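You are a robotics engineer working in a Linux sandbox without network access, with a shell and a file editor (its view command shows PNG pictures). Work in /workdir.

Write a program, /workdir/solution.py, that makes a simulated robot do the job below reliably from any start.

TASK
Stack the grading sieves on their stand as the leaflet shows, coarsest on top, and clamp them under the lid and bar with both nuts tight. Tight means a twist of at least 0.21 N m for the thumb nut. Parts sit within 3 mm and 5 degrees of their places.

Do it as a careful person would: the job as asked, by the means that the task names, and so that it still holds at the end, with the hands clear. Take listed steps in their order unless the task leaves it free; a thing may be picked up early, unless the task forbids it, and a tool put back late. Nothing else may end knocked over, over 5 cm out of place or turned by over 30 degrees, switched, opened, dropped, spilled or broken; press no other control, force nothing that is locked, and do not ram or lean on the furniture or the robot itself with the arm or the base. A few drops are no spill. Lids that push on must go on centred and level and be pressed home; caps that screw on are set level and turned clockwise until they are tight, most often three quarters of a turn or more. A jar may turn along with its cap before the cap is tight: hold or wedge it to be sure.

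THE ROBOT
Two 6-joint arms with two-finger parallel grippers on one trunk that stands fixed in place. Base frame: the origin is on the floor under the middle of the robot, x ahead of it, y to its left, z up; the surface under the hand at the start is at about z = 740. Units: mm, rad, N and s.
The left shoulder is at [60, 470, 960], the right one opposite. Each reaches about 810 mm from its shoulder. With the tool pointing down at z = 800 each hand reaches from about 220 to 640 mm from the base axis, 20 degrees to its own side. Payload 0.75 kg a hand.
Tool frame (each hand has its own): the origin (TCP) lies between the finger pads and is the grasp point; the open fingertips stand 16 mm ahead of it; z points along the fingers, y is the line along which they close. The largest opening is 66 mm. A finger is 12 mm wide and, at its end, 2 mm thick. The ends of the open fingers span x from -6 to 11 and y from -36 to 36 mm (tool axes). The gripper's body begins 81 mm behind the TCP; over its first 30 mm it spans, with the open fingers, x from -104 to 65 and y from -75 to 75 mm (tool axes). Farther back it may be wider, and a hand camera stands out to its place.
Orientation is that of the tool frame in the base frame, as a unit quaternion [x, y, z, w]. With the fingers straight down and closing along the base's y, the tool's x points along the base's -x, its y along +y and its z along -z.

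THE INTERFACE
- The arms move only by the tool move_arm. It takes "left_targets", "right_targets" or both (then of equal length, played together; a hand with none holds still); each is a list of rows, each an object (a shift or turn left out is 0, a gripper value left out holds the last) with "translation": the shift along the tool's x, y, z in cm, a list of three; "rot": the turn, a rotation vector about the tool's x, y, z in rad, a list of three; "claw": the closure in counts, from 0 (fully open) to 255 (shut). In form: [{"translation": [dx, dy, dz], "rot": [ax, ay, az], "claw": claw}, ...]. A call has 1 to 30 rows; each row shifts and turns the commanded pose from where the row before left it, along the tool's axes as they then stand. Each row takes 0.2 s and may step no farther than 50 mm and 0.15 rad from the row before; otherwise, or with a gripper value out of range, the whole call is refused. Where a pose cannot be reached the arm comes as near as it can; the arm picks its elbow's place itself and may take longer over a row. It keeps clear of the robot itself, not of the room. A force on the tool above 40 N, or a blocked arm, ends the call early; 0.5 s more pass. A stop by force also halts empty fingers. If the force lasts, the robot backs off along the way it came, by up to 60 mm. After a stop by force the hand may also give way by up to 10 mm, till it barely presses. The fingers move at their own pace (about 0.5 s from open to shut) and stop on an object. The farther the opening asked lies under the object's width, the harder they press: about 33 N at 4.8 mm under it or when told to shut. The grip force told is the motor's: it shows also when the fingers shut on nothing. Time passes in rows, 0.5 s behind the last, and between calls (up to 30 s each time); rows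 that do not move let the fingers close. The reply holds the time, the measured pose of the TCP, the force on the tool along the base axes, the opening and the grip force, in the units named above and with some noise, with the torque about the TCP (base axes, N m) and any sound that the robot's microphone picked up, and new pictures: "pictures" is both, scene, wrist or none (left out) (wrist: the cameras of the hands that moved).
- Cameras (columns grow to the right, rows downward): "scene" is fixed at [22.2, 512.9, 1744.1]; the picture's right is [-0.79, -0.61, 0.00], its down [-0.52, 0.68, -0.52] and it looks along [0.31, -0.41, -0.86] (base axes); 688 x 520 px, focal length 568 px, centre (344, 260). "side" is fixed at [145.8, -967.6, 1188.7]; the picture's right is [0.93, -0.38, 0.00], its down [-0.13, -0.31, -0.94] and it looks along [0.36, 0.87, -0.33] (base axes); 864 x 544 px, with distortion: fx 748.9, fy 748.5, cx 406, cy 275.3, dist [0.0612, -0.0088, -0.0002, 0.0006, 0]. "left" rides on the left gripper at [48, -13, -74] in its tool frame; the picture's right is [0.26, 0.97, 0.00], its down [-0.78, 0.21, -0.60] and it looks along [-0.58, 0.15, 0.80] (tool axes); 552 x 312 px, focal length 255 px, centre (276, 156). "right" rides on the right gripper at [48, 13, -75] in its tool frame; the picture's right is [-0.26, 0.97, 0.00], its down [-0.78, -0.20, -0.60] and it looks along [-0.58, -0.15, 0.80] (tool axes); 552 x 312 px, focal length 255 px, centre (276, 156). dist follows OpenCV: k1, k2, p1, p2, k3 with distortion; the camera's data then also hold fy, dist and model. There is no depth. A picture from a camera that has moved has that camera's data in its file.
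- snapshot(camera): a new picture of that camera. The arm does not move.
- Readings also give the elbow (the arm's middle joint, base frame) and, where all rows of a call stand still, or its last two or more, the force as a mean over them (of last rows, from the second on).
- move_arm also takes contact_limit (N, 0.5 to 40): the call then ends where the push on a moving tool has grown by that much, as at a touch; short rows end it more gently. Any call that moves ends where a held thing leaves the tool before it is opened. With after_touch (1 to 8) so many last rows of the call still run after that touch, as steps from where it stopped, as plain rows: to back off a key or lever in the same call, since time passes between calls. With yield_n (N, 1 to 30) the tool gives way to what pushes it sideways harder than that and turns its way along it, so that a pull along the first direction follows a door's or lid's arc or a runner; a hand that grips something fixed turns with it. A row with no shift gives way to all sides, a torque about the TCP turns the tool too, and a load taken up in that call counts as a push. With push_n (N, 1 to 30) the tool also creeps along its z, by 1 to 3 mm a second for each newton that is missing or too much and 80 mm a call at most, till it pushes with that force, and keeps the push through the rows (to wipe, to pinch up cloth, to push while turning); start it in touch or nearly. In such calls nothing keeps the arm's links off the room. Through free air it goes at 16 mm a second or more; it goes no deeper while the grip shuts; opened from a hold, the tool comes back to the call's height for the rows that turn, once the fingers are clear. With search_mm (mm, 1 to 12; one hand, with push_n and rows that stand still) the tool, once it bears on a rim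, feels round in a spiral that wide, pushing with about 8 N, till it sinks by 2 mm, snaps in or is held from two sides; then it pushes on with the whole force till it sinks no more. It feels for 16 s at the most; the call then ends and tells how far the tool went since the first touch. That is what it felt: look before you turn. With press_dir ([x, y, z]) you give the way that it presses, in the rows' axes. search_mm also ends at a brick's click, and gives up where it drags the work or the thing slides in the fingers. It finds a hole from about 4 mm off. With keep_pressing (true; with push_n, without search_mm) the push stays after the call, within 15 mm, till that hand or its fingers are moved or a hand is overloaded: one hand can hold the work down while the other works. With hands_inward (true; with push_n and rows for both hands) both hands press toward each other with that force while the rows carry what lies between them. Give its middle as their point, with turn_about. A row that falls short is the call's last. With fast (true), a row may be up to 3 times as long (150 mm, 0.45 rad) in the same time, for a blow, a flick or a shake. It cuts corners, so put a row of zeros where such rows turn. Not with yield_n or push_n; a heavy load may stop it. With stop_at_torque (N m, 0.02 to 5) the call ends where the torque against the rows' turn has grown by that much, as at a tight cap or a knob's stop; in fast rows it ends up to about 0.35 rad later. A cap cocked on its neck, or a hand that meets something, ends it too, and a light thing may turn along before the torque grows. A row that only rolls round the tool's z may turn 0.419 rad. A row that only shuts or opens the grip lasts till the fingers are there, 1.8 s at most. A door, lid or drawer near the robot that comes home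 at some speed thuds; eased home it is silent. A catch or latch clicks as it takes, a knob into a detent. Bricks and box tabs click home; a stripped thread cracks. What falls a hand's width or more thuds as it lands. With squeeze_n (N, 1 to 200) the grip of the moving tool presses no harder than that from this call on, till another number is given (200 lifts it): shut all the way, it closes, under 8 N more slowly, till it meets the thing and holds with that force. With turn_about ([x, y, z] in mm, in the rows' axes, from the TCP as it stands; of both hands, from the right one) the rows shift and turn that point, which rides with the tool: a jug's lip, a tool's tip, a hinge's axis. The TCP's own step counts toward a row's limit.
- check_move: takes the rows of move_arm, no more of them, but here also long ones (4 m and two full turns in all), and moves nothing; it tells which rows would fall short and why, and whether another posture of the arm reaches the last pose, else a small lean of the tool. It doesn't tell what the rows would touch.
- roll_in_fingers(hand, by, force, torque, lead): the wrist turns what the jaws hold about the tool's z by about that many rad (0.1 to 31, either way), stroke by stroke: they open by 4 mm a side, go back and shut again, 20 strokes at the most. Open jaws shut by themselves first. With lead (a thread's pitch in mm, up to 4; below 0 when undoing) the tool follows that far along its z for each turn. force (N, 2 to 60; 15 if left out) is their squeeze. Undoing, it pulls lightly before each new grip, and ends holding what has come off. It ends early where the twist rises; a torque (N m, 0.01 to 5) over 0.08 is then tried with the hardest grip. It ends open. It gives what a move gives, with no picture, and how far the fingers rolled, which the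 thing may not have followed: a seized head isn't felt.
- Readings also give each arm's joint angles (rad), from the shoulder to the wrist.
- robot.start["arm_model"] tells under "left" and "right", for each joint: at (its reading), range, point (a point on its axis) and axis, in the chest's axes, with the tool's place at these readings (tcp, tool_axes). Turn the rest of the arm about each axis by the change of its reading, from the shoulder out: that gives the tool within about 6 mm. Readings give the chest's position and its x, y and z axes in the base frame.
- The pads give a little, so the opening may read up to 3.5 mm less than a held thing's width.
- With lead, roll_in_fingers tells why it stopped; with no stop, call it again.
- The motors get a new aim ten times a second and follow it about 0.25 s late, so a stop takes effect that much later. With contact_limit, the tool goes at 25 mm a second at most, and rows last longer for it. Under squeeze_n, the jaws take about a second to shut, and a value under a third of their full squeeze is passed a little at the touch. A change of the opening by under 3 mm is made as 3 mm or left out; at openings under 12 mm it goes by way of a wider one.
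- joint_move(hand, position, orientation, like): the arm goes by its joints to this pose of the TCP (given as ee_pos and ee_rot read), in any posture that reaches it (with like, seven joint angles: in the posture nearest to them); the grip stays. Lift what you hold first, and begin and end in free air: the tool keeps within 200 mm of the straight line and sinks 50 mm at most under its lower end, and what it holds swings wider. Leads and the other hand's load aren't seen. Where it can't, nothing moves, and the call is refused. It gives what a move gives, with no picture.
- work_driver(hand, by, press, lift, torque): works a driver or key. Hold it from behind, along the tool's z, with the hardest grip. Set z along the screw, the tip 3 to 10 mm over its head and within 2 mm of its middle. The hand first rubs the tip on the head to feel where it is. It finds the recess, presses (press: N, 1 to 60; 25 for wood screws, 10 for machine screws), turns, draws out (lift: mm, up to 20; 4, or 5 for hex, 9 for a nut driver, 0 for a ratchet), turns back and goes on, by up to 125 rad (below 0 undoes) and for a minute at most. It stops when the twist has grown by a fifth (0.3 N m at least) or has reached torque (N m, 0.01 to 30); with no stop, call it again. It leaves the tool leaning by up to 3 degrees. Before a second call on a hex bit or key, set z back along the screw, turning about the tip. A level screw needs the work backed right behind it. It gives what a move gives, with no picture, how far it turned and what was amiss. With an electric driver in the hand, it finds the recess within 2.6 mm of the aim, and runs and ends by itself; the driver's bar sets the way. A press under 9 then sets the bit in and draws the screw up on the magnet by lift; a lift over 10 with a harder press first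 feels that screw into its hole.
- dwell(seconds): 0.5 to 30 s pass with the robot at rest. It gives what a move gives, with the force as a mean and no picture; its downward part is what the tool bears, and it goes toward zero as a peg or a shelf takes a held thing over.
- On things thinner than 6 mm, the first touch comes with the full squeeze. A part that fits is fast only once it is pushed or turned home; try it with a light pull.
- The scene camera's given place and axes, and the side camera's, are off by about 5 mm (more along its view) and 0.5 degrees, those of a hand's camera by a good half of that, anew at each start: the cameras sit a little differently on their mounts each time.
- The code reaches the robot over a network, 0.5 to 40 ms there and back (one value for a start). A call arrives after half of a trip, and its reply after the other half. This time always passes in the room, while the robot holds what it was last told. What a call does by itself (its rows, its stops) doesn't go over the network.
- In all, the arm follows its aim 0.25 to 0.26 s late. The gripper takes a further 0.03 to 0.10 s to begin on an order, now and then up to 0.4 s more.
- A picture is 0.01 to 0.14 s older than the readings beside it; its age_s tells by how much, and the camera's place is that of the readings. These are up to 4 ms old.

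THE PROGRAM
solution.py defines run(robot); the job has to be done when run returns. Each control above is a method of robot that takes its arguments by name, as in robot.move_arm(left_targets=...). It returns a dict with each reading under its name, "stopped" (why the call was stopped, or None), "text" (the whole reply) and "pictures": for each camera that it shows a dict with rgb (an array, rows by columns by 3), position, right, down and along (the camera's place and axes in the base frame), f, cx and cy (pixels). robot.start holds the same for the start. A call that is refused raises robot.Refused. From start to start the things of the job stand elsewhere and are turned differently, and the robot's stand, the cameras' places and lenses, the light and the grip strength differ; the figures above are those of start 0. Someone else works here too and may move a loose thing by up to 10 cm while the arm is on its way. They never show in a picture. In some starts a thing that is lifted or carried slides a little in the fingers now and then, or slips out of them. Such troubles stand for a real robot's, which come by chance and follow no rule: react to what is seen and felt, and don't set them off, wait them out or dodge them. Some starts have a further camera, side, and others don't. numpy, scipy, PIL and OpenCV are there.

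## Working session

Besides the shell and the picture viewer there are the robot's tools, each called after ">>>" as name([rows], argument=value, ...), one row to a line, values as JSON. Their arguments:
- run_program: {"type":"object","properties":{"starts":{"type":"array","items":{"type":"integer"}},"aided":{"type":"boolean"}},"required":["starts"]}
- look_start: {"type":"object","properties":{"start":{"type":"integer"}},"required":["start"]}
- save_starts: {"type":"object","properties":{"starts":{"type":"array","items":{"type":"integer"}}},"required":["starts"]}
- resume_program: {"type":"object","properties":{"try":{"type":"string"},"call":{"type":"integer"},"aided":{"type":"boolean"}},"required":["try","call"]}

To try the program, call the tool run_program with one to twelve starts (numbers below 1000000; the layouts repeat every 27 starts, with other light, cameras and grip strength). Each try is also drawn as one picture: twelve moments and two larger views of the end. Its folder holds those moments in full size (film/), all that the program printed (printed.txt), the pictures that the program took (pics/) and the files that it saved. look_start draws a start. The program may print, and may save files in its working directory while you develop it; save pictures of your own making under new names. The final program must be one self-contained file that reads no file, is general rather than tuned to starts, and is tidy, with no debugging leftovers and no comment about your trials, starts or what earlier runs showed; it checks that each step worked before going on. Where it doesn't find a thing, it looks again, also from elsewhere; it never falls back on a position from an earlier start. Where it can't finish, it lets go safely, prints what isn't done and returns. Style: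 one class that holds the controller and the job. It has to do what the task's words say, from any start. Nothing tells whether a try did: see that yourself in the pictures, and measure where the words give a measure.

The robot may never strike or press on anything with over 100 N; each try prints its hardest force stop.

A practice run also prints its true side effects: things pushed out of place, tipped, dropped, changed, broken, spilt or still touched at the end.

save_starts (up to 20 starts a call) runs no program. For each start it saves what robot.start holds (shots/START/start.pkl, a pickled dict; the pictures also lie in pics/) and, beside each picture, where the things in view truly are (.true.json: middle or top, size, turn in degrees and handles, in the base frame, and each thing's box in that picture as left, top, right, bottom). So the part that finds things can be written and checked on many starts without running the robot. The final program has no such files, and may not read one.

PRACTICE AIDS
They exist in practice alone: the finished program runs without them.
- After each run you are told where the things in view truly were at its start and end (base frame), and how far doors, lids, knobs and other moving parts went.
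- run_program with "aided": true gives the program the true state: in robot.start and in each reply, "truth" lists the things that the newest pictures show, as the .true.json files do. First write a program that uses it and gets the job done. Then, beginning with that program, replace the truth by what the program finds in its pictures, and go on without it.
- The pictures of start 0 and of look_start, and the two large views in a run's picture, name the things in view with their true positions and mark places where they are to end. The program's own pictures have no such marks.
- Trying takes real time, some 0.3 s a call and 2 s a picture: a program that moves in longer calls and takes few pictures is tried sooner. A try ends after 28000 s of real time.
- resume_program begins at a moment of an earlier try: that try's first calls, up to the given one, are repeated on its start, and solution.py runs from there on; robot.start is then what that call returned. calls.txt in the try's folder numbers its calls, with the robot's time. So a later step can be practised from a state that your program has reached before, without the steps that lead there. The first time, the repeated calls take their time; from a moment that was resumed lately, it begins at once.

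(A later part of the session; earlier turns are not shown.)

```bash
cd /workdir && cat src/e_plan.py src/f_handle.py
```

```text
    # ----- the room -----

    def map_room(self, views):
        """Work out the table top, the boards on it, and the height of what stands there besides the parts."""
        (table, board), seen = self.plan_view(views, (TABLE + BOARD) / 2, [['table'], ['board']])
        cells = np.dstack([GRID_X, GRID_Y])
        bare = table + board > 0.5
        tops = patches(table > 0.6, 60000)
        if not tops:
            raise RuntimeError('the table is not in view')
        inside = -prism_gap(cells, bounds(np.any(tops, 0)))[..., 0]
        boards = [bounds(patch) for patch in patches((board > 0.5) & (inside > 0), 15000)]
        on_board = -prism_gap(cells, boards).min(-1, initial=999)
        known = prism_gap(cells, [footprint(part) for part in self.things()]).min(-1) < 25
        strange = ndimage.binary_opening((seen > 0) & ~bare & ~known & (inside > 10), iterations=6)
        # The leaflet rises from its front edge; so may anything else that hides the table.
        depth = np.zeros(GRID_X.shape)
        for row in range(1, len(depth)):
            depth[row] = (depth[row - 1] + CELL) * strange[row]
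        front = GRID_X[inside > 0].min()
        self.room = SimpleNamespace(
            inside=inside, on_board=on_board, taken=strange | (seen == 0),
            bare=np.minimum(np.minimum(inside, -on_board), ndimage.distance_transform_edt(~strange) * CELL),
            height=ndimage.maximum_filter(np.where(strange, TABLE + np.minimum(1.7 * depth + 10, 270), 0), 11),
            walls=np.where(GRID_X > front + 150, inside, inside[int((front + 150 - GRID_X[0, 0]) / CELL)]))
        bar = self.layers[-1]
        if bar.place is not None:
            self.room.taken |= prism_gap(cells, footprint(bar))[..., 0] < 10

    def surface(self, place, radius=0.0):
        if self.room is None:
            return (TABLE + BOARD) / 2
        return BOARD if at_cells(self.room.on_board, place) > -radius else TABLE

    def things(self):
        """All that rests at a known place."""
        return [part for part in [self.stand] + self.parts
                if part.place is not None and not (self.held and self.held.part is part)]

    def posts(self, stand=None):
        stand = stand or self.stand
        return [stand.place + side * POST * stand.axes[:, 0] for side in (1, -1)]

    def on_stand(self, place):
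        return self.stand.place is not None and prism_gap(place, footprint(self.stand))[0] < 0

    def obstacles(self, but=()):
        prisms = [footprint(part) for part in self.things() if not any(part is other for other in but)]
        if self.stand.place is not None:
            prisms += [prism(post, TABLE + top, radius) for post in self.posts() for top, radius in ((COLLAR, 7), (STUD, 4))]
        return prisms

    def gaps(self, arm, joints, prisms, width, carried=None):
        """For each row of joint angles, the gap between the arm, with what it carries, and each obstacle."""
        balls = hand_balls(arm, width)
        if carried:
            load = part_balls(carried.part)
            balls = np.vstack([balls, np.column_stack([carried.place + load[:, :3] @ carried.axes.T, load[:, 3]])])
        tcp, tool, pivots, _ = links(arm, np.atleast_2d(joints))
        points = tcp[:, None] + balls[:, :3] @ tool.transpose(0, 2, 1)
        forearm = pivots[3][:, None] + np.linspace(0.2, 1, 5)[:, None] * (pivots[2] - pivots[3])[:, None]
        points, radii = np.hstack([points, forearm]), np.r_[balls[:, 3], [35] * 5]
        beside, above = prism_gap(points, prisms), points[..., 2:] - np.reshape(prisms, (-1, 7))[:, 2]
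        gaps = np.hypot(np.maximum(beside, 0), np.maximum(above, 0)) + np.minimum(np.maximum(beside, above), 0)
        ground = points[..., 2] - BOARD
        ground[:, :4] += 25
        gaps = [gaps, ground]
        if self.room:
            gaps += [points[..., 2] - at_cells(self.room.height, points), at_cells(self.room.walls, points) - 10]
        return (np.dstack(gaps) - radii[:, None]).min(1)

    # ----- planning -----

    @staticmethod
    def lifted(arm, joints, height, back=0):
        """The same tool axes at least this high, drawn in toward the shoulder by back or as much as it takes."""
        place, axes = forward(arm, joints)
        inward = unit((arm.shoulder - place) * [1, 1, 0])
        place = place + max(height - place[2], 0) * UP
        options = (inverse(arm, place + (back + more) * inward, axes) for more in range(0, 161, 20))
        return next((option for option in options if option is not None and option[2] > 0.5), joints)

    def travel(self, arm, goal):
        """Go to these joint angles by the shortest of a few ways that keeps well clear of everything."""
        if goal is None:
            raise RuntimeError(f'the {arm.name} arm cannot reach that far')
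        self.resume(arm)
        unseen = prism((0, 0), TABLE + STUD if self.stand.place is None else BOARD + RIM, 2000)
        start, prisms = self.joints(arm), self.obstacles() + [unseen]
        carried = self.held if self.held and self.held.arm is arm else None
        ways = [[goal]]
        for height in (850, 910, 1030, 1070):
            for back in (0, 90, 180):
                first, last = ([self.lifted(arm, end, height, b) for b in (0, back)] for end in (start, goal))
                ways += [first + last[::-1] + [goal], [first[1], last[1], goal]]
        rated = []
        for way in ways:
            joints = np.vstack([np.linspace(a, b, int(abs(b - a).max() / 0.05) + 2) for a, b in zip([start] + way, way)])
            gaps = self.gaps(arm, joints, prisms, self.opening(arm), carried)
            run = np.c_[np.r_[0, np.linalg.norm(np.diff(forward(arm, joints)[0], axis=0), axis=1).cumsum()]]
            wanted = np.minimum(np.minimum(gaps[0] + 0.2 * run, gaps[-1] + 0.2 * (run[-1] - run)), 32)
            blocked = (gaps < np.minimum(gaps[0], gaps[-1]).clip(None, 0) - 3).any()
            rated.append((blocked, run[-1, 0] + 60 * (wanted - gaps).max(), way))
        blocked, _, way = min(rated, key=lambda rating: rating[:2])
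        if blocked:
            raise RuntimeError(f'the {arm.name} arm has no clear way')
        if not self.move(arm, way, 28.0 if carried else 42.0):
            raise RuntimeError(f'the {arm.name} arm met something on its way')

    def go(self, arm, place, axes):
        self.travel(arm, inverse(arm, place, axes))

    def strain(self, arm, place, axes, prisms, width, least_pitch=0.2):
        """How awkward a tool pose is for the arm; infinite where it cannot be taken safely."""
        joints = inverse(arm, place, axes)
        if joints is None or joints[2] < 0.55 or joints[4] < least_pitch or (abs(joints - MIDWAY) > SWING - 0.07).any():
            return np.inf
        gap = self.gaps(arm, joints, prisms, width).min()
        stretch, straight = max(0.0, 0.9 - joints[2]), max(0.0, 0.45 - abs(joints[4]))
        twist = max(0.0, abs(joints[5]) - 2.0) + max(0.0, abs(joints[3]) - 0.8)
        return np.inf if gap < 3 else 15 * stretch ** 2 + 6 * straight + 2 * twist + max(0.0, 20 - gap) / 8

    @staticmethod
    def pad(arm, part):
        """The point of a part that lies between the pads: a sieve's wall, the bar beside the lid's knob."""
        return np.array({'lid': (0, 0, KNOB_TOP - 5.5), 'bar': (-16, 0, 9.5), 'nut': (0, 0, 11.5)}.get(
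            part.kind, (0, arm.sign * 47.6, RIM - 7)))

    def grip_pose(self, arm, part, place, axes, lean):
        """The tool's pose when it holds a part that has this pose."""
        tool = axes @ pointing(0, lean)
        return place + axes @ self.pad(arm, part) - 8 * tool[:, 2], tool

    def way_out(self, arm, place):
        """The level way clear of the stand for a hand at this place: between the posts, if it is below their tips."""
        inward, across = unit((arm.shoulder - place) * [1, 1, 0]), self.stand.axes[:, 1]
        if place[2] > TABLE + STUD + 25:
            return inward
        return across * np.sign(across @ (place - self.stand.place + 10 * inward))

    def best_grip(self, arm, part, place, axes, lean):
        """The least strain of holding a part at this pose and on the way there, with the part's axes for it."""
        stacked = self.on_stand(place)
        prisms = self.obstacles(but=[part] + [other for other in self.parts if other.seated and stacked])
        spacing = 180 if part.kind == 'bar' or part.kind == 'lid' and stacked else 15
        rated = []
        for spun in axes @ turn(2, np.arange(0, 360, spacing) * DEG):
            tcp, tool = self.grip_pose(arm, part, place, spun, lean)
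            over = tcp + (DEPTH[part.kind] + 30 if stacked else 50) * UP
            before = over + 85 * self.way_out(arm, over) if stacked else tcp - 80 * tool[:, 2]
            strain = 0
            for point, weight in ((tcp, 1), (over, 0.7), (before, 0.3)):
                if np.isfinite(strain):
                    strain += weight * self.strain(arm, point, tool, prisms, OPENING[part.kind])
            rated.append((strain, spun))
        return min(rated, key=lambda rating: rating[0])

    def plan(self, part, place, axes, arms, steepest=np.inf):
        """The easiest way for one arm to take a part and set it at this pose without a new grip, or None."""
        plans = []
        for arm in arms:
            for lean in LEANS[abs(LEANS) < steepest]:
                taking, _ = self.best_grip(arm, part, part.place, part.axes, lean)
                if np.isfinite(taking):
                    setting, spun = self.best_grip(arm, part, place, axes, lean)
                    plans.append(SimpleNamespace(arm=arm, lean=lean, axes=spun, strain=taking + 1.5 * setting + lean_cost(lean)))
        return min((plan for plan in plans if np.isfinite(plan.strain)), key=lambda plan: plan.strain, default=None)

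    # ----- looking again -----

    def look_at(self, arm, point, yaw=0.0):
        """A view of a point from over it, or from as near to that as the arm gets."""
        bearing, prisms = heading(point - arm.shoulder), self.obstacles()
        short = np.clip(0.45 * (1000 - point[2]), 20, 110)
        for reach in range(int(np.clip(apart(point, arm.shoulder) - short, 230, 500)), 200, -30):
            for height in (930, 1030) if point[2] < TABLE + 100 and self.stand.place is not None else (1030,):
                joints = inverse(arm, arm.shoulder * [1, 1, 0] + reach * level(bearing) + height * UP, pointing(bearing + yaw))
                if joints is not None and self.gaps(arm, joints, prisms, 66).min() > 25:
                    self.travel(arm, joints)
                    return self.look(arm)
        return self.look(arm)

    def nearest_arm(self, point):
        return min(self.arms, key=lambda arm: apart(point, arm.shoulder))

    def find(self, part):
        """Search for a part that is not where it was last seen: near there first, then everywhere."""
        views, near, part.place, part.lost = [], part.place, None, False
        if near is not None:
            arm = self.nearest_arm(near)
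            self.take_turn(arm)
            self.set_fingers(arm, 66)
            for yaw in (0, 0.7, -0.7):
                views.append(self.look_at(arm, near, yaw))
                if self.locate(part, views, near):
                    return
        for arm in self.arms:
            views += self.sweep(arm)
            if self.locate(part, views):
                return
        self.park(self.arms[1])
        if not self.locate(part, [self.overlook()]):
            raise RuntimeError(f'the {part.name} is nowhere to be seen')

    # ----- taking and setting down -----

    def enter(self, arm, place, axes):
        """Go to a pose, the last of the way sideways if it lies between the posts."""
        if self.on_stand(place) and place[2] < TABLE + STUD + 10:
            self.go(arm, place + 70 * self.way_out(arm, place), axes)
            if not self.slide(arm, place, axes):
                raise RuntimeError(f'the {arm.name} hand met something at the stand')
        else:
            self.go(arm, place, axes)

    def leave(self, arm):
        tcp, tool = self.pose(arm)
        if self.on_stand(tcp) and tcp[2] < TABLE + STUD + 10:
            self.slide(arm, tcp + 70 * self.way_out(arm, tcp), tool, 20.0)

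    def take(self, part, plan):
        """Come down on a part with two looks on the way, grip it and lift it clear."""
        arm = plan.arm
        self.take_turn(arm)
        self.set_fingers(arm, OPENING[part.kind])
        part.axes = self.best_grip(arm, part, part.place, part.axes, plan.lean)[1]
        for back, approach in ((80, self.enter), (36, self.slide)):
            tcp, tool = self.grip_pose(arm, part, part.place, part.axes, plan.lean)
            approach(arm, tcp - back * tool[:, 2], tool)
            fit = self.sight_lying(self.look(arm), part, part)
            if fit is None:
                self.find(part)
                raise RuntimeError(f'the {part.name} was not at its place')
            part.place, part.axes = fit.place, fit.axes
        self.grasp(part, plan, 45)

    def grasp(self, part, plan, rise):
        arm = plan.arm
        tcp, tool = self.grip_pose(arm, part, part.place, part.axes, plan.lean)
        if part.kind == 'bar' and part.place[2] < self.surface(part.place) + BAR_LIFT / 2:
            tcp = tcp + 3 * UP
        self.settle(arm, tcp - 26 * tool[:, 2], tool, 2.0, 5.0)
        if not self.slide(arm, tcp, tool):
            raise RuntimeError(f'the fingers met something at the {part.name}')
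        self.settle(arm, tcp, tool, 1.5, 1.5)
        tcp, tool = self.pose(arm)
        if self.set_fingers(arm, 0) < GRIPPED[part.kind]:
            raise RuntimeError(f'the fingers missed the {part.name}')
        place, axes = tool.T @ (part.place - tcp), tool.T @ part.axes
        place[1] = -axes[1] @ self.pad(arm, part)
        self.held = SimpleNamespace(part=part, arm=arm, lean=plan.lean, place=place, axes=axes, seen=False)
        self.slide(arm, tcp + rise * UP, tool)
        self.check_hold()

    def held_pose(self):
        tcp, tool = self.pose(self.held.arm)
        return SimpleNamespace(place=tcp + tool @ self.held.place, axes=tool @ self.held.axes)

    def check_hold(self):
        """See how the part sits in the fingers: as before, unless it has clearly slid."""
        held, view = self.held, self.look(self.held.arm)
        if self.opening(held.arm) < GRIPPED[held.part.kind]:
            self.lose()
        modes = np.kron(np.eye(2), view.tool)
        same = held.seen and self.sight(view, held.part, self.held_pose(), modes * (0.4, 0.3, 0.4, 0.006, 0.006, 0.004), 0.12)
        slid = self.sight(view, held.part, self.held_pose(), modes * (4, 1.2, 2.5, 0.03, 0.07, 0.03), 0.12)
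        slid = slid or self.sight(view, held.part, self.held_pose(), modes * (7, 1.2, 5, 0.03, 0.25, 0.03), 0.12)
        fit = same if same and not (slid and slid.share > 1.15 * same.share) else slid
        held.seen = bool(fit)
        if fit:
            held.place, held.axes = view.tool.T @ (fit.place - view.tcp), view.tool.T @ fit.axes

    def lose(self):
        part, part.place, self.held = self.held.part, self.held_pose().place, None
        part.lost = True
        raise RuntimeError(f'the {part.name} slipped out of the fingers')

    def tool_for(self, place, axes):
        """The tool's pose that gives the held part this pose."""
        tool = axes @ self.held.axes.T
        return place - tool @ self.held.place, tool

    def align(self, place, axes, across=1.0, height=2.0):
        """Bring the held part's foot to this pose."""
        yaw = 0.005 if self.held.part.kind == 'bar' else 0.03
        return self.settle(self.held.arm, *self.tool_for(place, axes), across, height, self.held.place, yaw)

    def let_go(self):
        """Open the fingers and draw them back; gives a view of the part where it was left."""
        arm, part, pose = self.held.arm, self.held.part, self.held_pose()
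        part.place, part.axes, self.held = pose.place, pose.axes, None
        self.set_fingers(arm, OPENING[part.kind])
        tcp, tool = self.pose(arm)
        self.slide(arm, tcp + 35 * unit(UP - tool[:, 2]), tool)
        return self.look(arm)

    def set_down(self, place, axes):
        """Lay the held part on a free spot."""
        arm, part = self.held.arm, self.held.part
        self.go(arm, *self.tool_for(place + 50 * UP, axes))
        self.check_hold()
        self.slide(arm, *self.tool_for(place + 6 * UP, axes))
        self.align(place + 5 * UP, axes, 4.0)
        self.slide(arm, *self.tool_for(place - 2 * UP, axes), 5.0)
        fit = self.sight_lying(self.let_go(), part, part)
        if fit:
            part.place, part.axes = fit.place, fit.axes

    def free_spots(self, part, yaw, reaches, keep_out=(), count=8):
        """A few places, well apart and near these (arm, reach) pairs, where a part can lie flat with room for the fingers."""
        room = self.room
        radius, length = {'nut': (NUT_RADIUS + 8, 0), 'bar': (BAR[1], BAR[0] - BAR[1])}.get(part.kind, (RADIUS, 0))
        spots = np.dstack([GRID_X, GRID_Y, np.where(room.on_board > 0, BOARD, TABLE)])[::4, ::4].reshape(-1, 3)
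        spine = spots[:, None] + np.outer(np.linspace(-length, length, 7), level(yaw))
        fits = (at_cells(room.on_board, spots) > 28) | (at_cells(room.on_board, spine).max(1) < -radius - 8)
        fits &= at_cells(np.minimum(room.inside, ndimage.distance_transform_edt(~room.taken) * CELL), spine).min(1) > radius + 12
        fits[fits] = prism_gap(spine[fits], self.obstacles(but=[part]) + list(keep_out)).min((1, 2)) > radius + 18
        spots = spots[fits]
        cost = sum((abs(apart(spots.T, arm.shoulder) - reach) - 50).clip(0) ** 2 for arm, reach in reaches)
        cost += 10 * apart(spots.T, part.place)
        chosen = []
        while len(chosen) < count and np.isfinite(cost).any():
            chosen.append(spots[cost.argmin()])
            cost[apart(spots.T, chosen[-1]) < 35] = np.inf
        return chosen

    def onward(self, arm, part, place, axes):
        """The strain for this arm of taking a part from here, more so if it could not seat it with that grip."""
        return min(self.best_grip(arm, part, place, axes, lean)[0] + lean_cost(lean) + 6 * (abs(lean) > STEEPEST[part.kind])
                   for lean in LEANS)

    def shift(self, part, toward, keep_out=()):
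        """Move a part to a free spot that is handy for this arm; the other arm may hand it on inside keep_out."""
        options = []
        for arm in self.arms:
            yaws = np.arange(0, 180, 30) * DEG if part.kind == 'bar' else [0.0]
            reaches = [(arm, np.clip(apart(part.place, arm.shoulder) - 90, 430, 620)), (toward, 430)]
            for yaw in yaws if np.isfinite(self.onward(arm, part, part.place, part.axes)) else ():
                spots = [(spot, 0) for spot in self.free_spots(part, yaw, reaches, keep_out)]
                if keep_out and arm is not toward:
                    spots += [(spot, 5) for spot in self.free_spots(part, yaw, reaches, count=4)]
                for spot, detour in spots:
                    plan = apart(spot, part.place) > 20 and self.plan(part, spot, turn(2, yaw), [arm])
                    if plan:
                        options.append((plan.strain + detour + min(self.onward(toward, part, spot, plan.axes), 50), spot, plan))
        if not options:
            raise RuntimeError(f'there is no way to move the {part.name}')
        _, spot, plan = min(options, key=lambda option: option[0] + apart(option[1], part.place) / 400)
        self.take(part, plan)
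        self.set_down(spot, plan.axes)

    def set_aside(self):
        """Lay the held part on a free spot that its present grip allows."""
        arm, part = self.held.arm, self.held.part
        options = [(*self.best_grip(arm, part, spot, turn(2, yaw), self.held.lean), spot)
                   for yaw in np.arange(0, 180, 45 if part.kind == 'bar' else 180) * DEG
                   for spot in self.free_spots(part, yaw, [(arm, 430 + 200 * abs(self.held.lean))], count=16)]
        strain, axes, spot = min(options, key=lambda option: option[0], default=(np.inf, None, None))
        if not np.isfinite(strain):
            raise RuntimeError(f'there is no room to lay the {part.name} down')
        self.set_down(spot, axes)
```

```bash
cd /workdir && cat src/g_stand.py
```

```text
    # ----- drawing the stand within reach -----

    def overreach(self, place, yaw):
        """How far the worse post lies beyond where an upright hand can turn its nut."""
        posts = [place + side * POST * turn(2, yaw)[..., 0] for side in (1, -1)]
        return np.max([np.min([apart(post.T, arm.shoulder).T for arm in self.arms], 0) for post in posts], 0) - NUT_REACH

    def awkwardness(self, place, yaw):
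        """The cost of leaving the stand at this pose: its posts barely in reach, or its middle out of an arm's."""
        reaches = np.array([apart(place.T, arm.shoulder).T for arm in self.arms])
        beyond = (self.overreach(place, yaw) + 35).clip(0)
        return 0.25 * beyond ** 2 / (1 + beyond / 60) + (3 * (reaches - 590)).clip(0, 250).sum(0) + 3 * (reaches.min(0) - 580).clip(0)

    def room_for_stand(self, place, yaw):
        """The least gap between the stand's base at this pose and the boards, the table's edge and the leaflet."""
        edge = place[..., None, :] + rectangle(BASE)[::3, 0] @ np.swapaxes(turn(2, yaw), -1, -2)
        return at_cells(self.room.bare, edge).min(-1)

    def pinch_pose(self, arm, post, skew, back=0.0):
        """The tool's pose for pinching a post low enough not to tip the stand."""
        bearing = heading(post - arm.shoulder) + skew
        return post * [1, 1, 0] + (TABLE + 76) * UP + (4 - back) * level(bearing), pointing(bearing, 63 * DEG)

    def pulls_after(self, last, least):
        """Every straight pull on either post that can follow another and keeps the base on the bare table."""
        for side in (1, -1):
            out = side * level(last.yaws[-1])
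            ways = turn(2, np.arange(-105, 106, 15) * DEG) @ out
            paths = last.places[-1] + POST * out + np.arange(0, 241, 12)[:, None, None] * ways
            places, yaws = towed(last.places[-1] - PIVOT * out, paths, side)
            free = np.logical_and.accumulate(self.room_for_stand(places, yaws) > least)
            done, awkward = self.overreach(places, yaws) < -3, self.awkwardness(places, yaws)
            for step, way in np.argwhere(free):
                if step > 1:
                    effort = last.effort + 80 + 6 * step
                    yield SimpleNamespace(
                        side=side, path=paths[:step + 1, way], places=places[:step + 1, way], yaws=yaws[:step + 1, way],
                        before=last, effort=effort, done=done[step, way], cost=effort + awkward[step, way])

    def choose_pinch(self, pull):
        """Settle which arm makes a pull and from which side it comes; False if none can."""
        rated = []
        for arm in self.arms:
            for skew in np.array([0, 25, -25]) * DEG:
                strain = abs(skew)
                for step, back in ((0, 55), (0, 0), (len(pull.path) // 2, 0), (-1, 0), (-1, 55)):
                    other = prism(2 * pull.places[step] - pull.path[step], TABLE + STUD, 20)
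                    if np.isfinite(strain):
                        strain += self.strain(arm, *self.pinch_pose(arm, pull.path[step], skew, back), [other], 52, -1.5)
                rated.append((strain, arm, skew))
        strain, pull.arm, pull.skew = min(rated, key=lambda rating: rating[0])
        return strain < 12

    def plan_pulls(self):
        """The fewest and shortest pulls that bring both posts well within reach."""
        place, yaw = self.stand.place * [1, 1, 0], heading(self.stand.axes[:, 0])
        least = min(self.room_for_stand(place, yaw) - 4, 8)
        beam = [SimpleNamespace(places=[place], yaws=[yaw], effort=0, before=None, cost=self.awkwardness(place, yaw))]
        best = beam[0] if self.overreach(place, yaw) < 0 else None
        for _ in range(4):
            pulls = sorted((pull for last in beam for pull in self.pulls_after(last, least)), key=lambda pull: pull.cost)
            beam, tried = [], set()
            for pull in pulls:
                if len(beam) == 25:
                    break
                cell = (*pull.places[-1] // 20, pull.yaws[-1] // 0.25, pull.side, pull.done)
                if cell not in tried and (best is None or pull.effort < best.cost) and self.choose_pinch(pull):
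                    if pull.done and (best is None or pull.cost < best.cost):
                        best = pull
                    beam.append(pull)
                tried.add(cell)
        if best is None:
            raise RuntimeError('there is no room to draw the stand nearer')
        pulls = []
        while best.before:
            pulls, best = [best] + pulls, best.before
        return pulls

    def see_stand(self, arm):
        """Measure the stand's pose with this hand's camera."""
        self.take_turn(arm)
        self.set_fingers(arm, 66)
        view = self.look_at(arm, self.stand.place)
        fit = self.sight(view, self.stand, self.stand, (10, 10, 2, 0.005, 0.005, 0.12), 0.45) or self.hunt([view], self.stand, 40, 0.35)
        if fit:
            self.stand.place, self.stand.axes = fit.place, fit.axes
        else:
            self.find(self.stand)

    def pull(self, pull):
        """Pinch a post and lead it along its path."""
        arm, post = pull.arm, self.posts()[pull.side < 0]
        self.set_fingers(arm, 52)
        self.go(arm, *self.pinch_pose(arm, post, pull.skew, 55))
        self.settle(arm, *self.pinch_pose(arm, post, pull.skew, 45), 4.0, 4.0)
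        self.slide(arm, *self.pinch_pose(arm, post, pull.skew))
        self.settle(arm, *self.pinch_pose(arm, post, pull.skew), 3.0, 3.0)
        if self.set_fingers(arm, 0) > 3:
            self.move(arm, [inverse(arm, *self.pinch_pose(arm, post, pull.skew)) for post in pull.path[2:]], 10.0)
            self.drive(arm, [self.reading(arm) - SAG * self.load(arm, arm.aim)])
            tcp, tool = self.pose(arm)
            post = (tcp - 4 * level(heading(tool[:, 2]))) * [1, 1, 0]
            places, yaws = towed(pull.places[-1] - pull.side * PIVOT * level(pull.yaws[-1]), [post], pull.side)
            self.stand.place, self.stand.axes = places[0] + TABLE * UP, turn(2, yaws[0])
        self.set_fingers(arm, 52)
        self.slide(arm, *self.pinch_pose(arm, self.pose(arm)[0], pull.skew, 55))

    def stud_for(self, nut, place, yaw):
        """The side of the stud that a nut goes on, with the stand at this pose."""
        other = self.nuts[nut is self.nuts[0]]
        if other.seated:
            return -other.side
        pairs = [(part, k) for part, k in ((nut, 1), (other, -1)) if part.place is not None]
        return min((1, -1), key=lambda side: sum(
            apart(part.place, self.nearest_arm(place + k * side * POST * level(yaw)).shoulder) ** 2 for part, k in pairs))

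    def seating_arm(self, part, place, yaw):
        """The arm that will most likely seat a part, with the stand at this pose."""
        if part.kind == 'nut':
            return self.nearest_arm(place + self.stud_for(part, place, yaw) * POST * level(yaw))
        arm = self.nearest_arm(part.place)
        return arm if apart(place, arm.shoulder) < 635 else self.nearest_arm(place)

    def make_way(self, pulls):
        """Move one part out of the stand's way, or hand one across that the stand would cut off; False if there is none."""
        swept = [prism(place, 0, 14, BASE, yaw) for pull in pulls for place, yaw in zip(pull.places, pull.yaws)]
        loose = sorted((part for part in self.parts if part.place is not None), key=lambda part: part.place[0])
        arms = [self.seating_arm(part, pulls[-1].places[-1], pulls[-1].yaws[-1]) for part in loose]
        for part, arm in zip(loose, arms):
            if prism_gap(part.place + hull(part) @ part.axes.T, swept).min() < 0:
                self.shift(part, arm, swept)
                return True
        for part, arm in zip(loose, arms):
            across = arm is not self.nearest_arm(part.place) and apart(part.place, arm.shoulder) > 580
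            if across and part.kind in ('lid', 'bar', 'nut') and part.relays < 2:
                part.relays += 1
                self.shift(part, arm, swept)
                return True
        return False

    def draw_stand(self):
        """Clear the way, and draw the stand to where both nuts can be turned."""
        for _ in range(8):
            pulls = self.plan_pulls()
            if not pulls:
                return
            for _ in range(14):
                if not self.make_way(pulls):
                    break
            else:
                raise RuntimeError('the way for the stand does not come clear')
            before = self.stand.place
            self.see_stand(pulls[0].arm)
            if apart(before, self.stand.place) < 10:
                self.pull(pulls[0])
                self.see_stand(pulls[0].arm)
        if self.overreach(self.stand.place, heading(self.stand.axes[:, 0])) > 0:
            raise RuntimeError('the stand does not come within reach')
```

```bash
cd /workdir && cat src/h_job.py; cat rec.py tr.sh
```

```text
    # ----- stacking -----

    def support(self, part):
        """What a part is to rest on."""
        if part.kind == 'nut':
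            return self.layers[-1]
        index = [layer is part for layer in self.layers].index(True)
        return self.layers[index - 1] if index else self.stand

    def seat(self, part):
        """Where a part's foot belongs; for a nut, where the thread takes it."""
        if part.kind == 'bar':
            return self.stand.place + COLLAR * UP
        support = self.support(part)
        return support.place + STEP[part.kind] * UP + part.side * POST * support.axes[:, 0]

    def misfit(self, part, pose, seat):
        """How high the worse side of a part stands over its seat, and the level way to its low side."""
        slope = pose.axes[:, 2] * [1, 1, 0] * {'bar': POST, 'nut': NUT_RADIUS}.get(part.kind, BORE)
        return pose.place[2] - seat[2] + np.linalg.norm(slope), slope / max(np.linalg.norm(slope), 1.5)

    def sits(self, part, pose, slack=1):
        """Whether a part at this pose is down in its seat."""
        seat = self.seat(part)
        near, over = apart(pose.place, seat) < (10 if part.kind in ('bar', 'nut') else 5), self.misfit(part, pose, seat)[0]
        return near and over < slack * CAUGHT[part.kind] and (part.kind != 'nut' or over > -5)

    def shift_stack(self, by):
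        for thing in [self.stand] + [part for part in self.parts if part.seated]:
            thing.place = thing.place + by

    def hand_over(self, arm):
        """Put the stack where this arm's calibration has it."""
        if arm.offset is not None:
            self.shift_stack(arm.offset - self.observer.offset)
            self.observer = arm

    def move_stack(self, top, fit):
        """Move all of the stack to where its top part was seen."""
        self.shift_stack(fit.place - top.place)
        top.axes = turn(2, heading(fit.axes[:, 0]))
        if top.kind == 'bar':
            self.stand.place, self.stand.axes = top.place - COLLAR * UP, top.axes
            for nut in self.nuts:
                if nut.seated:
                    nut.place = np.r_[self.seat(nut)[:2], nut.place[2]]

    def see_top(self, view, top):
        """Measure the top of the stack."""
        fit = top.kind != 'bar' and self.sight(view, top, top, (5, 5, 3, 0.005, 0.005, 0.02), least=0.15)
        fit = fit or self.hunt([view], top, 20, 0.2)
        if fit is None:
            self.stand.lost = True
            raise RuntimeError(f'the {top.name} is not at its place')
        self.move_stack(top, fit)

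    def find_stack(self):
        """Search for the stack from above; a top part that is not on it counts as lost."""
        seated = [part for part in self.layers if part.seated]
        if not seated:
            return self.find(self.stand)
        top, arm = seated[-1], self.nearest_arm(self.stand.place)
        self.take_turn(arm)
        self.set_fingers(arm, 66)
        self.hand_over(arm)
        views = [self.look_at(arm, top.place, yaw) for yaw in (0.5, -0.5)]
        fit = self.hunt(views, top, 20) or self.hunt(views, top, 100)
        if fit is None:
            top.seated, top.lost = False, True
            raise RuntimeError(f'the {top.name} is no longer on the stack')
        self.move_stack(top, fit)
        base = top.kind != 'bar' and self.hunt(views, self.stand, 0)
        self.stand.axes, self.stand.lost = turn(2, heading((base or self.stand).axes[:, 0])), False

    def see_support(self, part, plan):
        """Measure what a part is to rest on with the empty hand, last from where that hand will bring the part."""
        arm, support, stand, lid = plan.arm, self.support(part), self.stand, self.layers[-2]
        self.take_turn(arm)
        self.set_fingers(arm, 66)
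        self.hand_over(arm)
        before, axis = support.place, stand.place
        if part.kind == 'nut':
            view = self.look_at(arm, (lid.place + self.seat(part)) / 2)
            self.see_top(view, lid)
            self.see_top(view, support)
        tcp, tool = self.grip_pose(arm, part, self.seat(part) + (DEPTH[part.kind] + 30) * UP, plan.axes, plan.lean)
        if part.kind in ('lid', 'bar'):
            self.go(arm, (tcp - 90 * plan.axes[:, 0]) * [1, 1, 0] + (TABLE + STUD + 48) * UP, tool)
            view = self.look(arm)
            self.see_top(view, support)
            studs = self.sight(view, self.new_part('studs', 'studs'), stand, (3, 3, 1, 0.002, 0.002, 0.04), least=0.2)
            if studs:
                stand.place, stand.axes = np.r_[studs.place[:2], stand.place[2]], turn(2, heading(studs.axes[:, 0]))
                plan.axes = stand.axes @ turn(2, np.pi * (stand.axes[:, 0] @ plan.axes[:, 0] < 0))
        self.enter(arm, tcp, tool)
        view = self.look(arm)
        self.leave(arm)
        if part.kind != 'nut':
            self.see_top(view, support)
        elif fit := self.sight(view, support, support, (2, 2, 0.3, 0.003, 0.003, 0.01), least=0.12):
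            self.move_stack(support, fit)
        if arm.offset is None:
            arm.offset, self.observer = support.place - before + (self.observer.offset if self.observer else 0), arm
        elif part.kind == 'sieve' and apart(support.place, before) < 6:
            lean = (support.place - axis) * [1, 1, 0]
            stand.place = np.r_[axis[:2], stand.place[2]] + unit(lean) * max(np.linalg.norm(lean) - 3, 0)

    def bring(self, part, axes):
        """Carry the held part to just over its seat."""
        arm, mouth = self.held.arm, self.seat(part) + DEPTH[part.kind] * UP
        tcp, tool = self.tool_for(mouth + 25 * UP, axes)
        aside = 85 * self.way_out(arm, tcp)
        self.go(arm, tcp + aside, tool)
        self.check_hold()
        if not self.held.seen:
            raise RuntimeError(f'it is unclear how the {part.name} sits in the fingers')
        self.slide(arm, *self.tool_for(mouth + 20 * UP, axes))
        self.slide(arm, *self.tool_for(mouth + 6 * UP, axes), 8.0)

    def nest(self, part, axes, offset):
        """Lower the held part into its support, trying a little aside where it catches, and true it over the stand."""
        arm, seat = self.held.arm, self.seat(part)
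        mouth = seat + DEPTH[part.kind] * UP
        for attempt in range(8):
            self.check_hold()
            self.align(mouth + offset + 4 * UP, axes, 0.9)
            self.slide(arm, *self.tool_for(seat + offset - 2 * UP, axes), 4.0)
            self.check_hold()
            pose = self.held_pose()
            over, low_side = self.misfit(part, pose, seat)
            if over < CAUGHT[part.kind]:
                for _ in range({'pan': 0, 'sieve': 1, 'lid': 4}[part.kind]):
                    if apart(self.held_pose().place, self.stand.place) > 1:
                        self.sway(arm, (self.stand.place - self.held_pose().place) * [1, 1, 0])
                return
            hinted = np.linalg.norm(low_side) > 0.9 and attempt < 3
            offset = offset + 2 * low_side if hinted else 2 * (1 + attempt // 5) * level(2.4 * attempt)
            self.slide(arm, *self.tool_for(mouth + offset + 6 * UP, axes), 8.0)
        raise RuntimeError(f'the {part.name} does not go into its seat')

    def slip_on(self, part, axes):
        """Slip the held bar or nut over the studs, feeling round for them on their tips."""
        arm, seat = self.held.arm, self.seat(part)
        mouth, inward = seat + DEPTH[part.kind] * UP, unit((arm.shoulder - seat) * [1, 1, 0])
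        self.check_hold()
        for aside in (0.5, 2.5):
            if not self.held.seen:
                break
            self.align(mouth + aside * inward + 4 * UP, axes, 0.9)
            self.feel(arm, 2.5 if part.kind == 'nut' else 4)
            self.check_hold()
            pose = self.held_pose()
            if self.held.seen and self.sits(part, pose, 1 if part.kind == 'nut' else 3):
                return
            tcp, tool = self.pose(arm)
            self.slide(arm, tcp + (mouth[2] + 16 - pose.place[2]) * UP, tool, 6.0)
            self.resume(arm)
            self.slide(arm, *self.tool_for(mouth + 7 * UP, axes), 8.0)
        raise RuntimeError(f'the {part.name} does not go over the stud')

    def plan_mount(self, part):
        """A way to take a part and seat it, after moving it nearer if need be."""
        arms = [self.nearest_arm(self.seat(part))] if part.kind == 'nut' else self.arms
        for relays in range(4):
            plan = self.plan(part, self.seat(part), self.stand.axes, arms, STEEPEST[part.kind])
            if plan and plan.strain < 7 + 4 * relays:
                return plan
            self.shift(part, self.nearest_arm(self.seat(part)))
        raise RuntimeError(f'no arm can bring the {part.name} to its place')

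    def mount(self, part):
        """Take a part, set it on the stack and see that it sits."""
        plan, offset = self.plan_mount(part), np.zeros(3)
        self.see_support(part, plan)
        self.take(part, plan)
        self.bring(part, plan.axes)
        for _ in range(3):
            if part.kind in ('bar', 'nut'):
                self.slip_on(part, plan.axes)
            else:
                self.nest(part, plan.axes, offset)
            fit = self.sight_lying(self.let_go(), part, part)
            if fit is None:
                raise RuntimeError(f'the {part.name} is not at its place')
            part.place, part.axes = fit.place, fit.axes
            if self.sits(part, fit):
                part.place, part.axes, part.seated = np.r_[fit.place[:2], self.seat(part)[2]], turn(2, heading(fit.axes[:, 0])), True
                return self.leave(plan.arm)
            offset = offset + 1.5 * self.misfit(part, fit, self.seat(part))[1]
            self.grasp(part, plan, DEPTH[part.kind] + 4)
        raise RuntimeError(f'the {part.name} does not stay in its seat')

    # ----- clamping -----

    def over_nut(self, arm, nut, rise):
        """Joint angles for an upright hand round a nut, with the wrist wound back."""
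        place = nut.place * [1, 1, 0] + (self.layers[-1].place[2] + BAR[2] + 21.5 + rise) * UP
        joints = inverse(arm, place, pointing(heading(place - arm.shoulder)))
        if joints is None:
            raise RuntimeError(f'the {nut.name} is out of reach')
        return np.r_[joints[:5], -arm.sign * STROKE / 2]

    def see_nut(self, arm, nut):
        fit = self.sight(self.look(arm), nut, nut, (3, 3, 3, 0.01, 0.01, 0.1), least=0.2)
        if fit is None:
            raise RuntimeError(f'the {nut.name} is not on its stud')
        self.shift_stack((fit.place - nut.place) * [1, 1, 0])
        nut.place = fit.place

    def centre_camera(self, arm, nut):
        """Take out the camera's sideways error, by which a nut seems to move when the wrist turns half round."""
        places = []
        for angle in (np.pi, -np.pi):
            self.roll(arm, angle, 0.4)
            self.see_nut(arm, nut)
            places.append(nut.place)
        error = (places[1] - places[0]) / 2 * [1, 1, 0]
        arm.error[6:9] -= self.pose(arm)[1].T @ error
        self.shift_stack(-error)

    def stroke(self, arm, nut, angle, pace, squeeze=200):
        """Grip a nut, turn it, let go and wind back; True if it resisted."""
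        self.settle(arm, *forward(arm, self.over_nut(arm, nut, 0)), 1.0, 1.5)
        if self.set_fingers(arm, 0, squeeze) < GRIPPED['nut']:
            raise RuntimeError(f'the fingers missed the {nut.name}')
        start = arm.aim[5]
        resisted = not self.roll(arm, angle, pace, stop_at_torque=TWIST)
        self.set_fingers(arm, OPENING['nut'])
        self.roll(arm, arm.sign * (start - arm.aim[5]), 0.4)
        self.see_nut(arm, nut)
        return resisted

    def tighten(self, nut):
        """Run a nut down with a light grip, which cannot rock the stand; then turn it hard till it resists twice over."""
        arm = self.nearest_arm(nut.place)
        self.take_turn(arm)
        self.set_fingers(arm, OPENING['nut'])
        self.hand_over(arm)
        self.travel(arm, self.over_nut(arm, nut, 26))
        self.see_nut(arm, nut)
        self.move(arm, [self.over_nut(arm, nut, rise) for rise in (24, 0)], 8.0)
        self.centre_camera(arm, nut)
        for _ in range(7):
            self.stroke(arm, nut, STROKE, 0.3, squeeze=5)
        for _ in range(5):
            if self.stroke(arm, nut, STROKE, 0.2) and self.stroke(arm, nut, 0.8, 0.05):
                nut.tight = nut.place[2] < self.layers[-1].place[2] + BAR[2] + 4
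                break
        self.move(arm, [self.over_nut(arm, nut, 24)], 15.0)
        if not nut.tight:
            raise RuntimeError(f'the {nut.name} does not run down tight')

    # ----- the job -----

    def carry_on(self):
        """Do whatever is still to do, in order."""
        if self.room is None:
            self.survey()
        if self.stand.lost or self.stand.place is None:
            self.find_stack()
        for part in self.parts:
            if part.lost:
                self.find(part)
        if not self.layers[0].seated:
            self.draw_stand()
        for part in self.parts:
            if part.place is None:
                self.find(part)
            if not part.seated:
                if part.kind == 'nut':
                    part.side = self.stud_for(part, self.stand.place, heading(self.layers[-1].axes[:, 0]))
                self.mount(part)
            if part.kind == 'nut' and not part.tight:
                self.tighten(part)

    def recover(self):
        """Get the hand empty and clear after a step has failed."""
        arm = self.active
        if not self.held:
            self.set_fingers(arm, min(self.opening(arm) + 25, 66))
        tcp, tool = self.pose(arm)
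        if self.gaps(arm, self.joints(arm), self.obstacles(), self.opening(arm), self.held).min() < 20:
            self.slide(arm, tcp + 25 * (UP if self.held else unit(UP - tool[:, 2])), tool)
        self.leave(arm)
        if self.held:
            self.set_aside()

    def put_down(self):
        """Lower a part that is still in the hand onto whatever lies under it, and let go."""
        if self.held:
            pose, prisms = self.held_pose(), np.reshape(self.obstacles(), (-1, 7))
            under = prism_gap(pose.place + hull(self.held.part) @ pose.axes.T, prisms).min(0) < 0
            height = prisms[under, 2].max(initial=self.surface(pose.place))
            self.slide(self.held.arm, *self.tool_for(np.r_[pose.place[:2], min(height, pose.place[2])], pose.axes), 8.0)
            self.let_go()

    def attempt(self, *steps):
        """Do these steps; gives the setback that ended them, if any."""
        try:
            for step in steps:
                step()
        except Exception as trouble:
            print('Setback:', trouble)
            return str(trouble)

    def work(self):
        """Do the job, taking it up again after each setback that has not come too often; leave the hands empty and clear."""
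        setbacks = [self.attempt(self.carry_on)]
        while setbacks[-1] is not None and len(setbacks) < 25 and setbacks.count(setbacks[-1]) < 5:
            setbacks.append(self.attempt(self.recover, self.carry_on))
        if setbacks[-1] is not None:
            self.attempt(self.recover)
            self.attempt(self.put_down)
        for arm in self.arms:
            self.attempt(lambda: self.park(arm))
        undone = [f'the {part.name} is not in place' for part in self.parts if not part.seated]
        undone += [f'the {nut.name} is not tight' for nut in self.nuts if not nut.tight]
        print('Not done: ' + '; '.join(undone) if undone else 'The sieves are stacked and clamped.')


def run(robot):
    SieveStacker(robot).work()
"""development recorder: runs a copy of the job, pickles every call, traces methods, saves checkpoints"""
import pickle, shutil, importlib.util, time, traceback, glob, numpy as np, zlib, os
np.set_printoptions(suppress=True,precision=1,linewidth=220)
class Recorder:
    def __init__(s,robot,n=0):
        s.robot=robot; s.start=robot.start; s.Refused=robot.Refused; s.f=open('log.pkl','wb'); s.n=n; s.truth=[]; s.note=lambda *a:None; s.dump(('start',{},robot.start))
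    def dump(s,x):
        pickle.dump(x,s.f); s.f.flush()
        if isinstance(x[2],dict) and x[2].get('truth'): s.truth=x[2]['truth']
    def __getattr__(s,name):
        def call(**kw):
            s.n+=1
            try: r=getattr(s.robot,name)(**kw)
            except s.Refused as e: s.dump((name,kw,str(e))); s.note('REFUSED',e); raise
            s.dump((name,kw,r))
            if r.get('stopped'): s.note('STOPPED',r['stopped'])
            snd=[l for l in r.get('text','').split('\n') if 'sound' in l.lower() or 'heard' in l.lower()]
            if snd: s.note('SOUND',*snd)
            return r
        return call
def module(path):
    spec=importlib.util.spec_from_file_location('job',path); m=importlib.util.module_from_spec(spec); spec.loader.exec_module(m); return m
HALF=dict(sieve=14.5,pan=14.5,lid=12.5,bar=5,nut=8,stand=114.5,studs=114.5)
def versus(T,part,pose):
    c=pose.place+HALF[part.kind]*pose.axes[:,2]; T=[t for t in T if t['name'].split()[-1]==part.kind.replace('studs','stand')]
    if not T: return ''
    t=min(T,key=lambda t:np.linalg.norm(t['centre']-c)); return ' err%s T%s/%s'%(c-t['centre'],t.get('tilt'),t.get('yaw'))
def short(x):
    if isinstance(x,np.ndarray): return str(x) if x.shape==(3,) else ''
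    if isinstance(x,(float,np.floating)): return '%.2f'%x
    if isinstance(x,(bool,np.bool_,int,str)): return str(x)
    if hasattr(x,'lean'): return 'plan(%s lean %.0f strain %.1f)'%(x.arm.name,np.degrees(x.lean),x.strain)
    return getattr(x,'name','')
TRACE='hunt find_stack centre_camera survey find take let_go set_down shift see_stand pull draw_stand nest slip_on feel sway mount tighten stroke recover travel settle check_hold sight set_fingers locate see_support bring grasp set_aside misfit roll'.split()
CHECK='survey shift pull draw_stand mount tighten bring'.split()
T0=time.time()
def instrument(m,job,R):
    out=open('trace.txt','w'); depth=[0]; quiet=[0]
    def note(*a): print('%4d %6.1f'%(R.n,job.now['t']),' '*depth[0],*a,file=out,flush=True)
    R.note=note; m.note=note
    def wrap(name,f):
        def g(self,*a,**k):
            args=' '.join(filter(None,map(short,a)))
            if name not in('sight','settle','set_fingers','travel','locate','check_hold','misfit','roll','stroke',"feel",'hunt') and not quiet[0]: note(name,args)
            depth[0]+=1; quiet[0]+=name in('survey','locate','hunt'); n0=R.n
            try: r=f(self,*a,**k)
            except Exception as e:
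                if not getattr(e,'seen',0): note('!!',name,repr(e)); e.seen=1
                raise
            finally: depth[0]-=1; quiet[0]-=name in('survey','locate','hunt')
            if not quiet[0]:
                if name in('sight','hunt'):
                    if name=='hunt': a=(r.view if r else a[0][0],a[1],a[1])
                    note(name,a[1].name,'NONE' if r is None else '%s d%s t%.1f y%.1f m%.2f s%.2f'%(r.place,r.place-a[2].place,np.degrees(m.tilt(r.axes)),np.degrees(m.heading(r.axes[:,0])),r.match,r.share)+versus(R.truth,a[1],r))
                    pickle.dump((R.n,a[1].name,a[1].kind,a[0].eye,a[0].axes,zlib.compress(a[0].free.tobytes()),(a[2].place,a[2].axes),r and (r.place,r.axes)),open('sights.pkl','ab'))
                elif name=='settle':
                    tcp,tool=self.pose(a[0]); pt=a[5] if len(a)>5 else np.zeros(3); note('settle',r,R.n-n0,'miss',a[1]+a[2]@pt-tcp-tool@pt,np.degrees(m.to_vector(a[2]@tool.T)),'F',np.array(self.now[a[0].name+'_ft_force']))
                elif name=='travel': note('travel',a[0].name,self.pose(a[0])[0],'miss',m.forward(*a[:2])[0]-self.pose(a[0])[0])
                elif name=='check_hold': note('held',self.held.place,np.degrees(m.to_vector(self.held.axes@np.diag([-1,1,-1.]))),'w',self.opening(self.held.arm))
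                elif name=="feel": note("feel",a[1],self.held_pose().place-self.seat(self.held.part),'F',np.array(self.now[a[0].name+'_ft_force']))
                elif name=='centre_camera': note('camera',a[0].error[6:9])
                elif name=='misfit': note('misfit',a[0].name,'%.1f'%r[0],r[1])
                elif name=='roll' and a[1]>0: note('roll',r,'q%.2f'%self.reading(a[0])[5],'M',self.now[a[0].name+'_moment'],'w',self.opening(a[0]))
                elif name in('set_fingers','locate','stroke'): note(name,args,'->',short(r))
            if name in CHECK:
                pickle.dump({k:v for k,v in vars(self).items() if k not in('robot','now')},open('state_%d.pkl'%R.n,'wb')); note('checkpoint',name,'real %.0f'%(time.time()-T0))
            return r
        return g
    for name in TRACE:
        if hasattr(m.SieveStacker,name): setattr(m.SieveStacker,name,wrap(name,getattr(m.SieveStacker,name)))
def run(robot,do=None,resume=None):
    shutil.copy('/workdir/job.py','job.py'); t=time.time(); c=time.process_time(); m=module('job.py'); R=Recorder(robot,resume[1] if resume else 0)
    if resume:
        job=m.SieveStacker.__new__(m.SieveStacker); job.__dict__.update(pickle.load(open(folder(resume[0])+'/state_%d.pkl'%resume[1],'rb'))); job.robot,job.now=R,R.start
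    else: job=m.SieveStacker(R)
    instrument(m,job,R)
    try: do(job,m) if do else job.work()
    except Exception: print(traceback.format_exc()[-700:])
    print('real %.0f s cpu %.0f s'%(time.time()-t,time.process_time()-c))
def folder(run): return f'/workdir/runs/{run}' if os.path.isdir(f'/workdir/runs/{run}') else sorted(glob.glob(f'/workdir/runs/{run}*'))[-1]
def read(run):
    f=open(folder(run)+'/log.pkl','rb'); L=[]
    while True:
        try: L.append(pickle.load(f))
        except EOFError: return L
#!/bin/bash
# tr.sh run [from [to [exclude-regex]]]
d=/workdir/runs/$1; [ -d $d ] || d=$(ls -d /workdir/runs/$1* | tail -1); f=$d/trace.txt
awk -v a=${2:-0} -v b=${3:-99999} '$1>=a && $1<=b {$2=""; print}' $f | grep -v -E "${4:-checkpoint|set_fingers|travel}" | sed 's/\[ /[/g; s/ \]/]/g' | cut -c1-150
```

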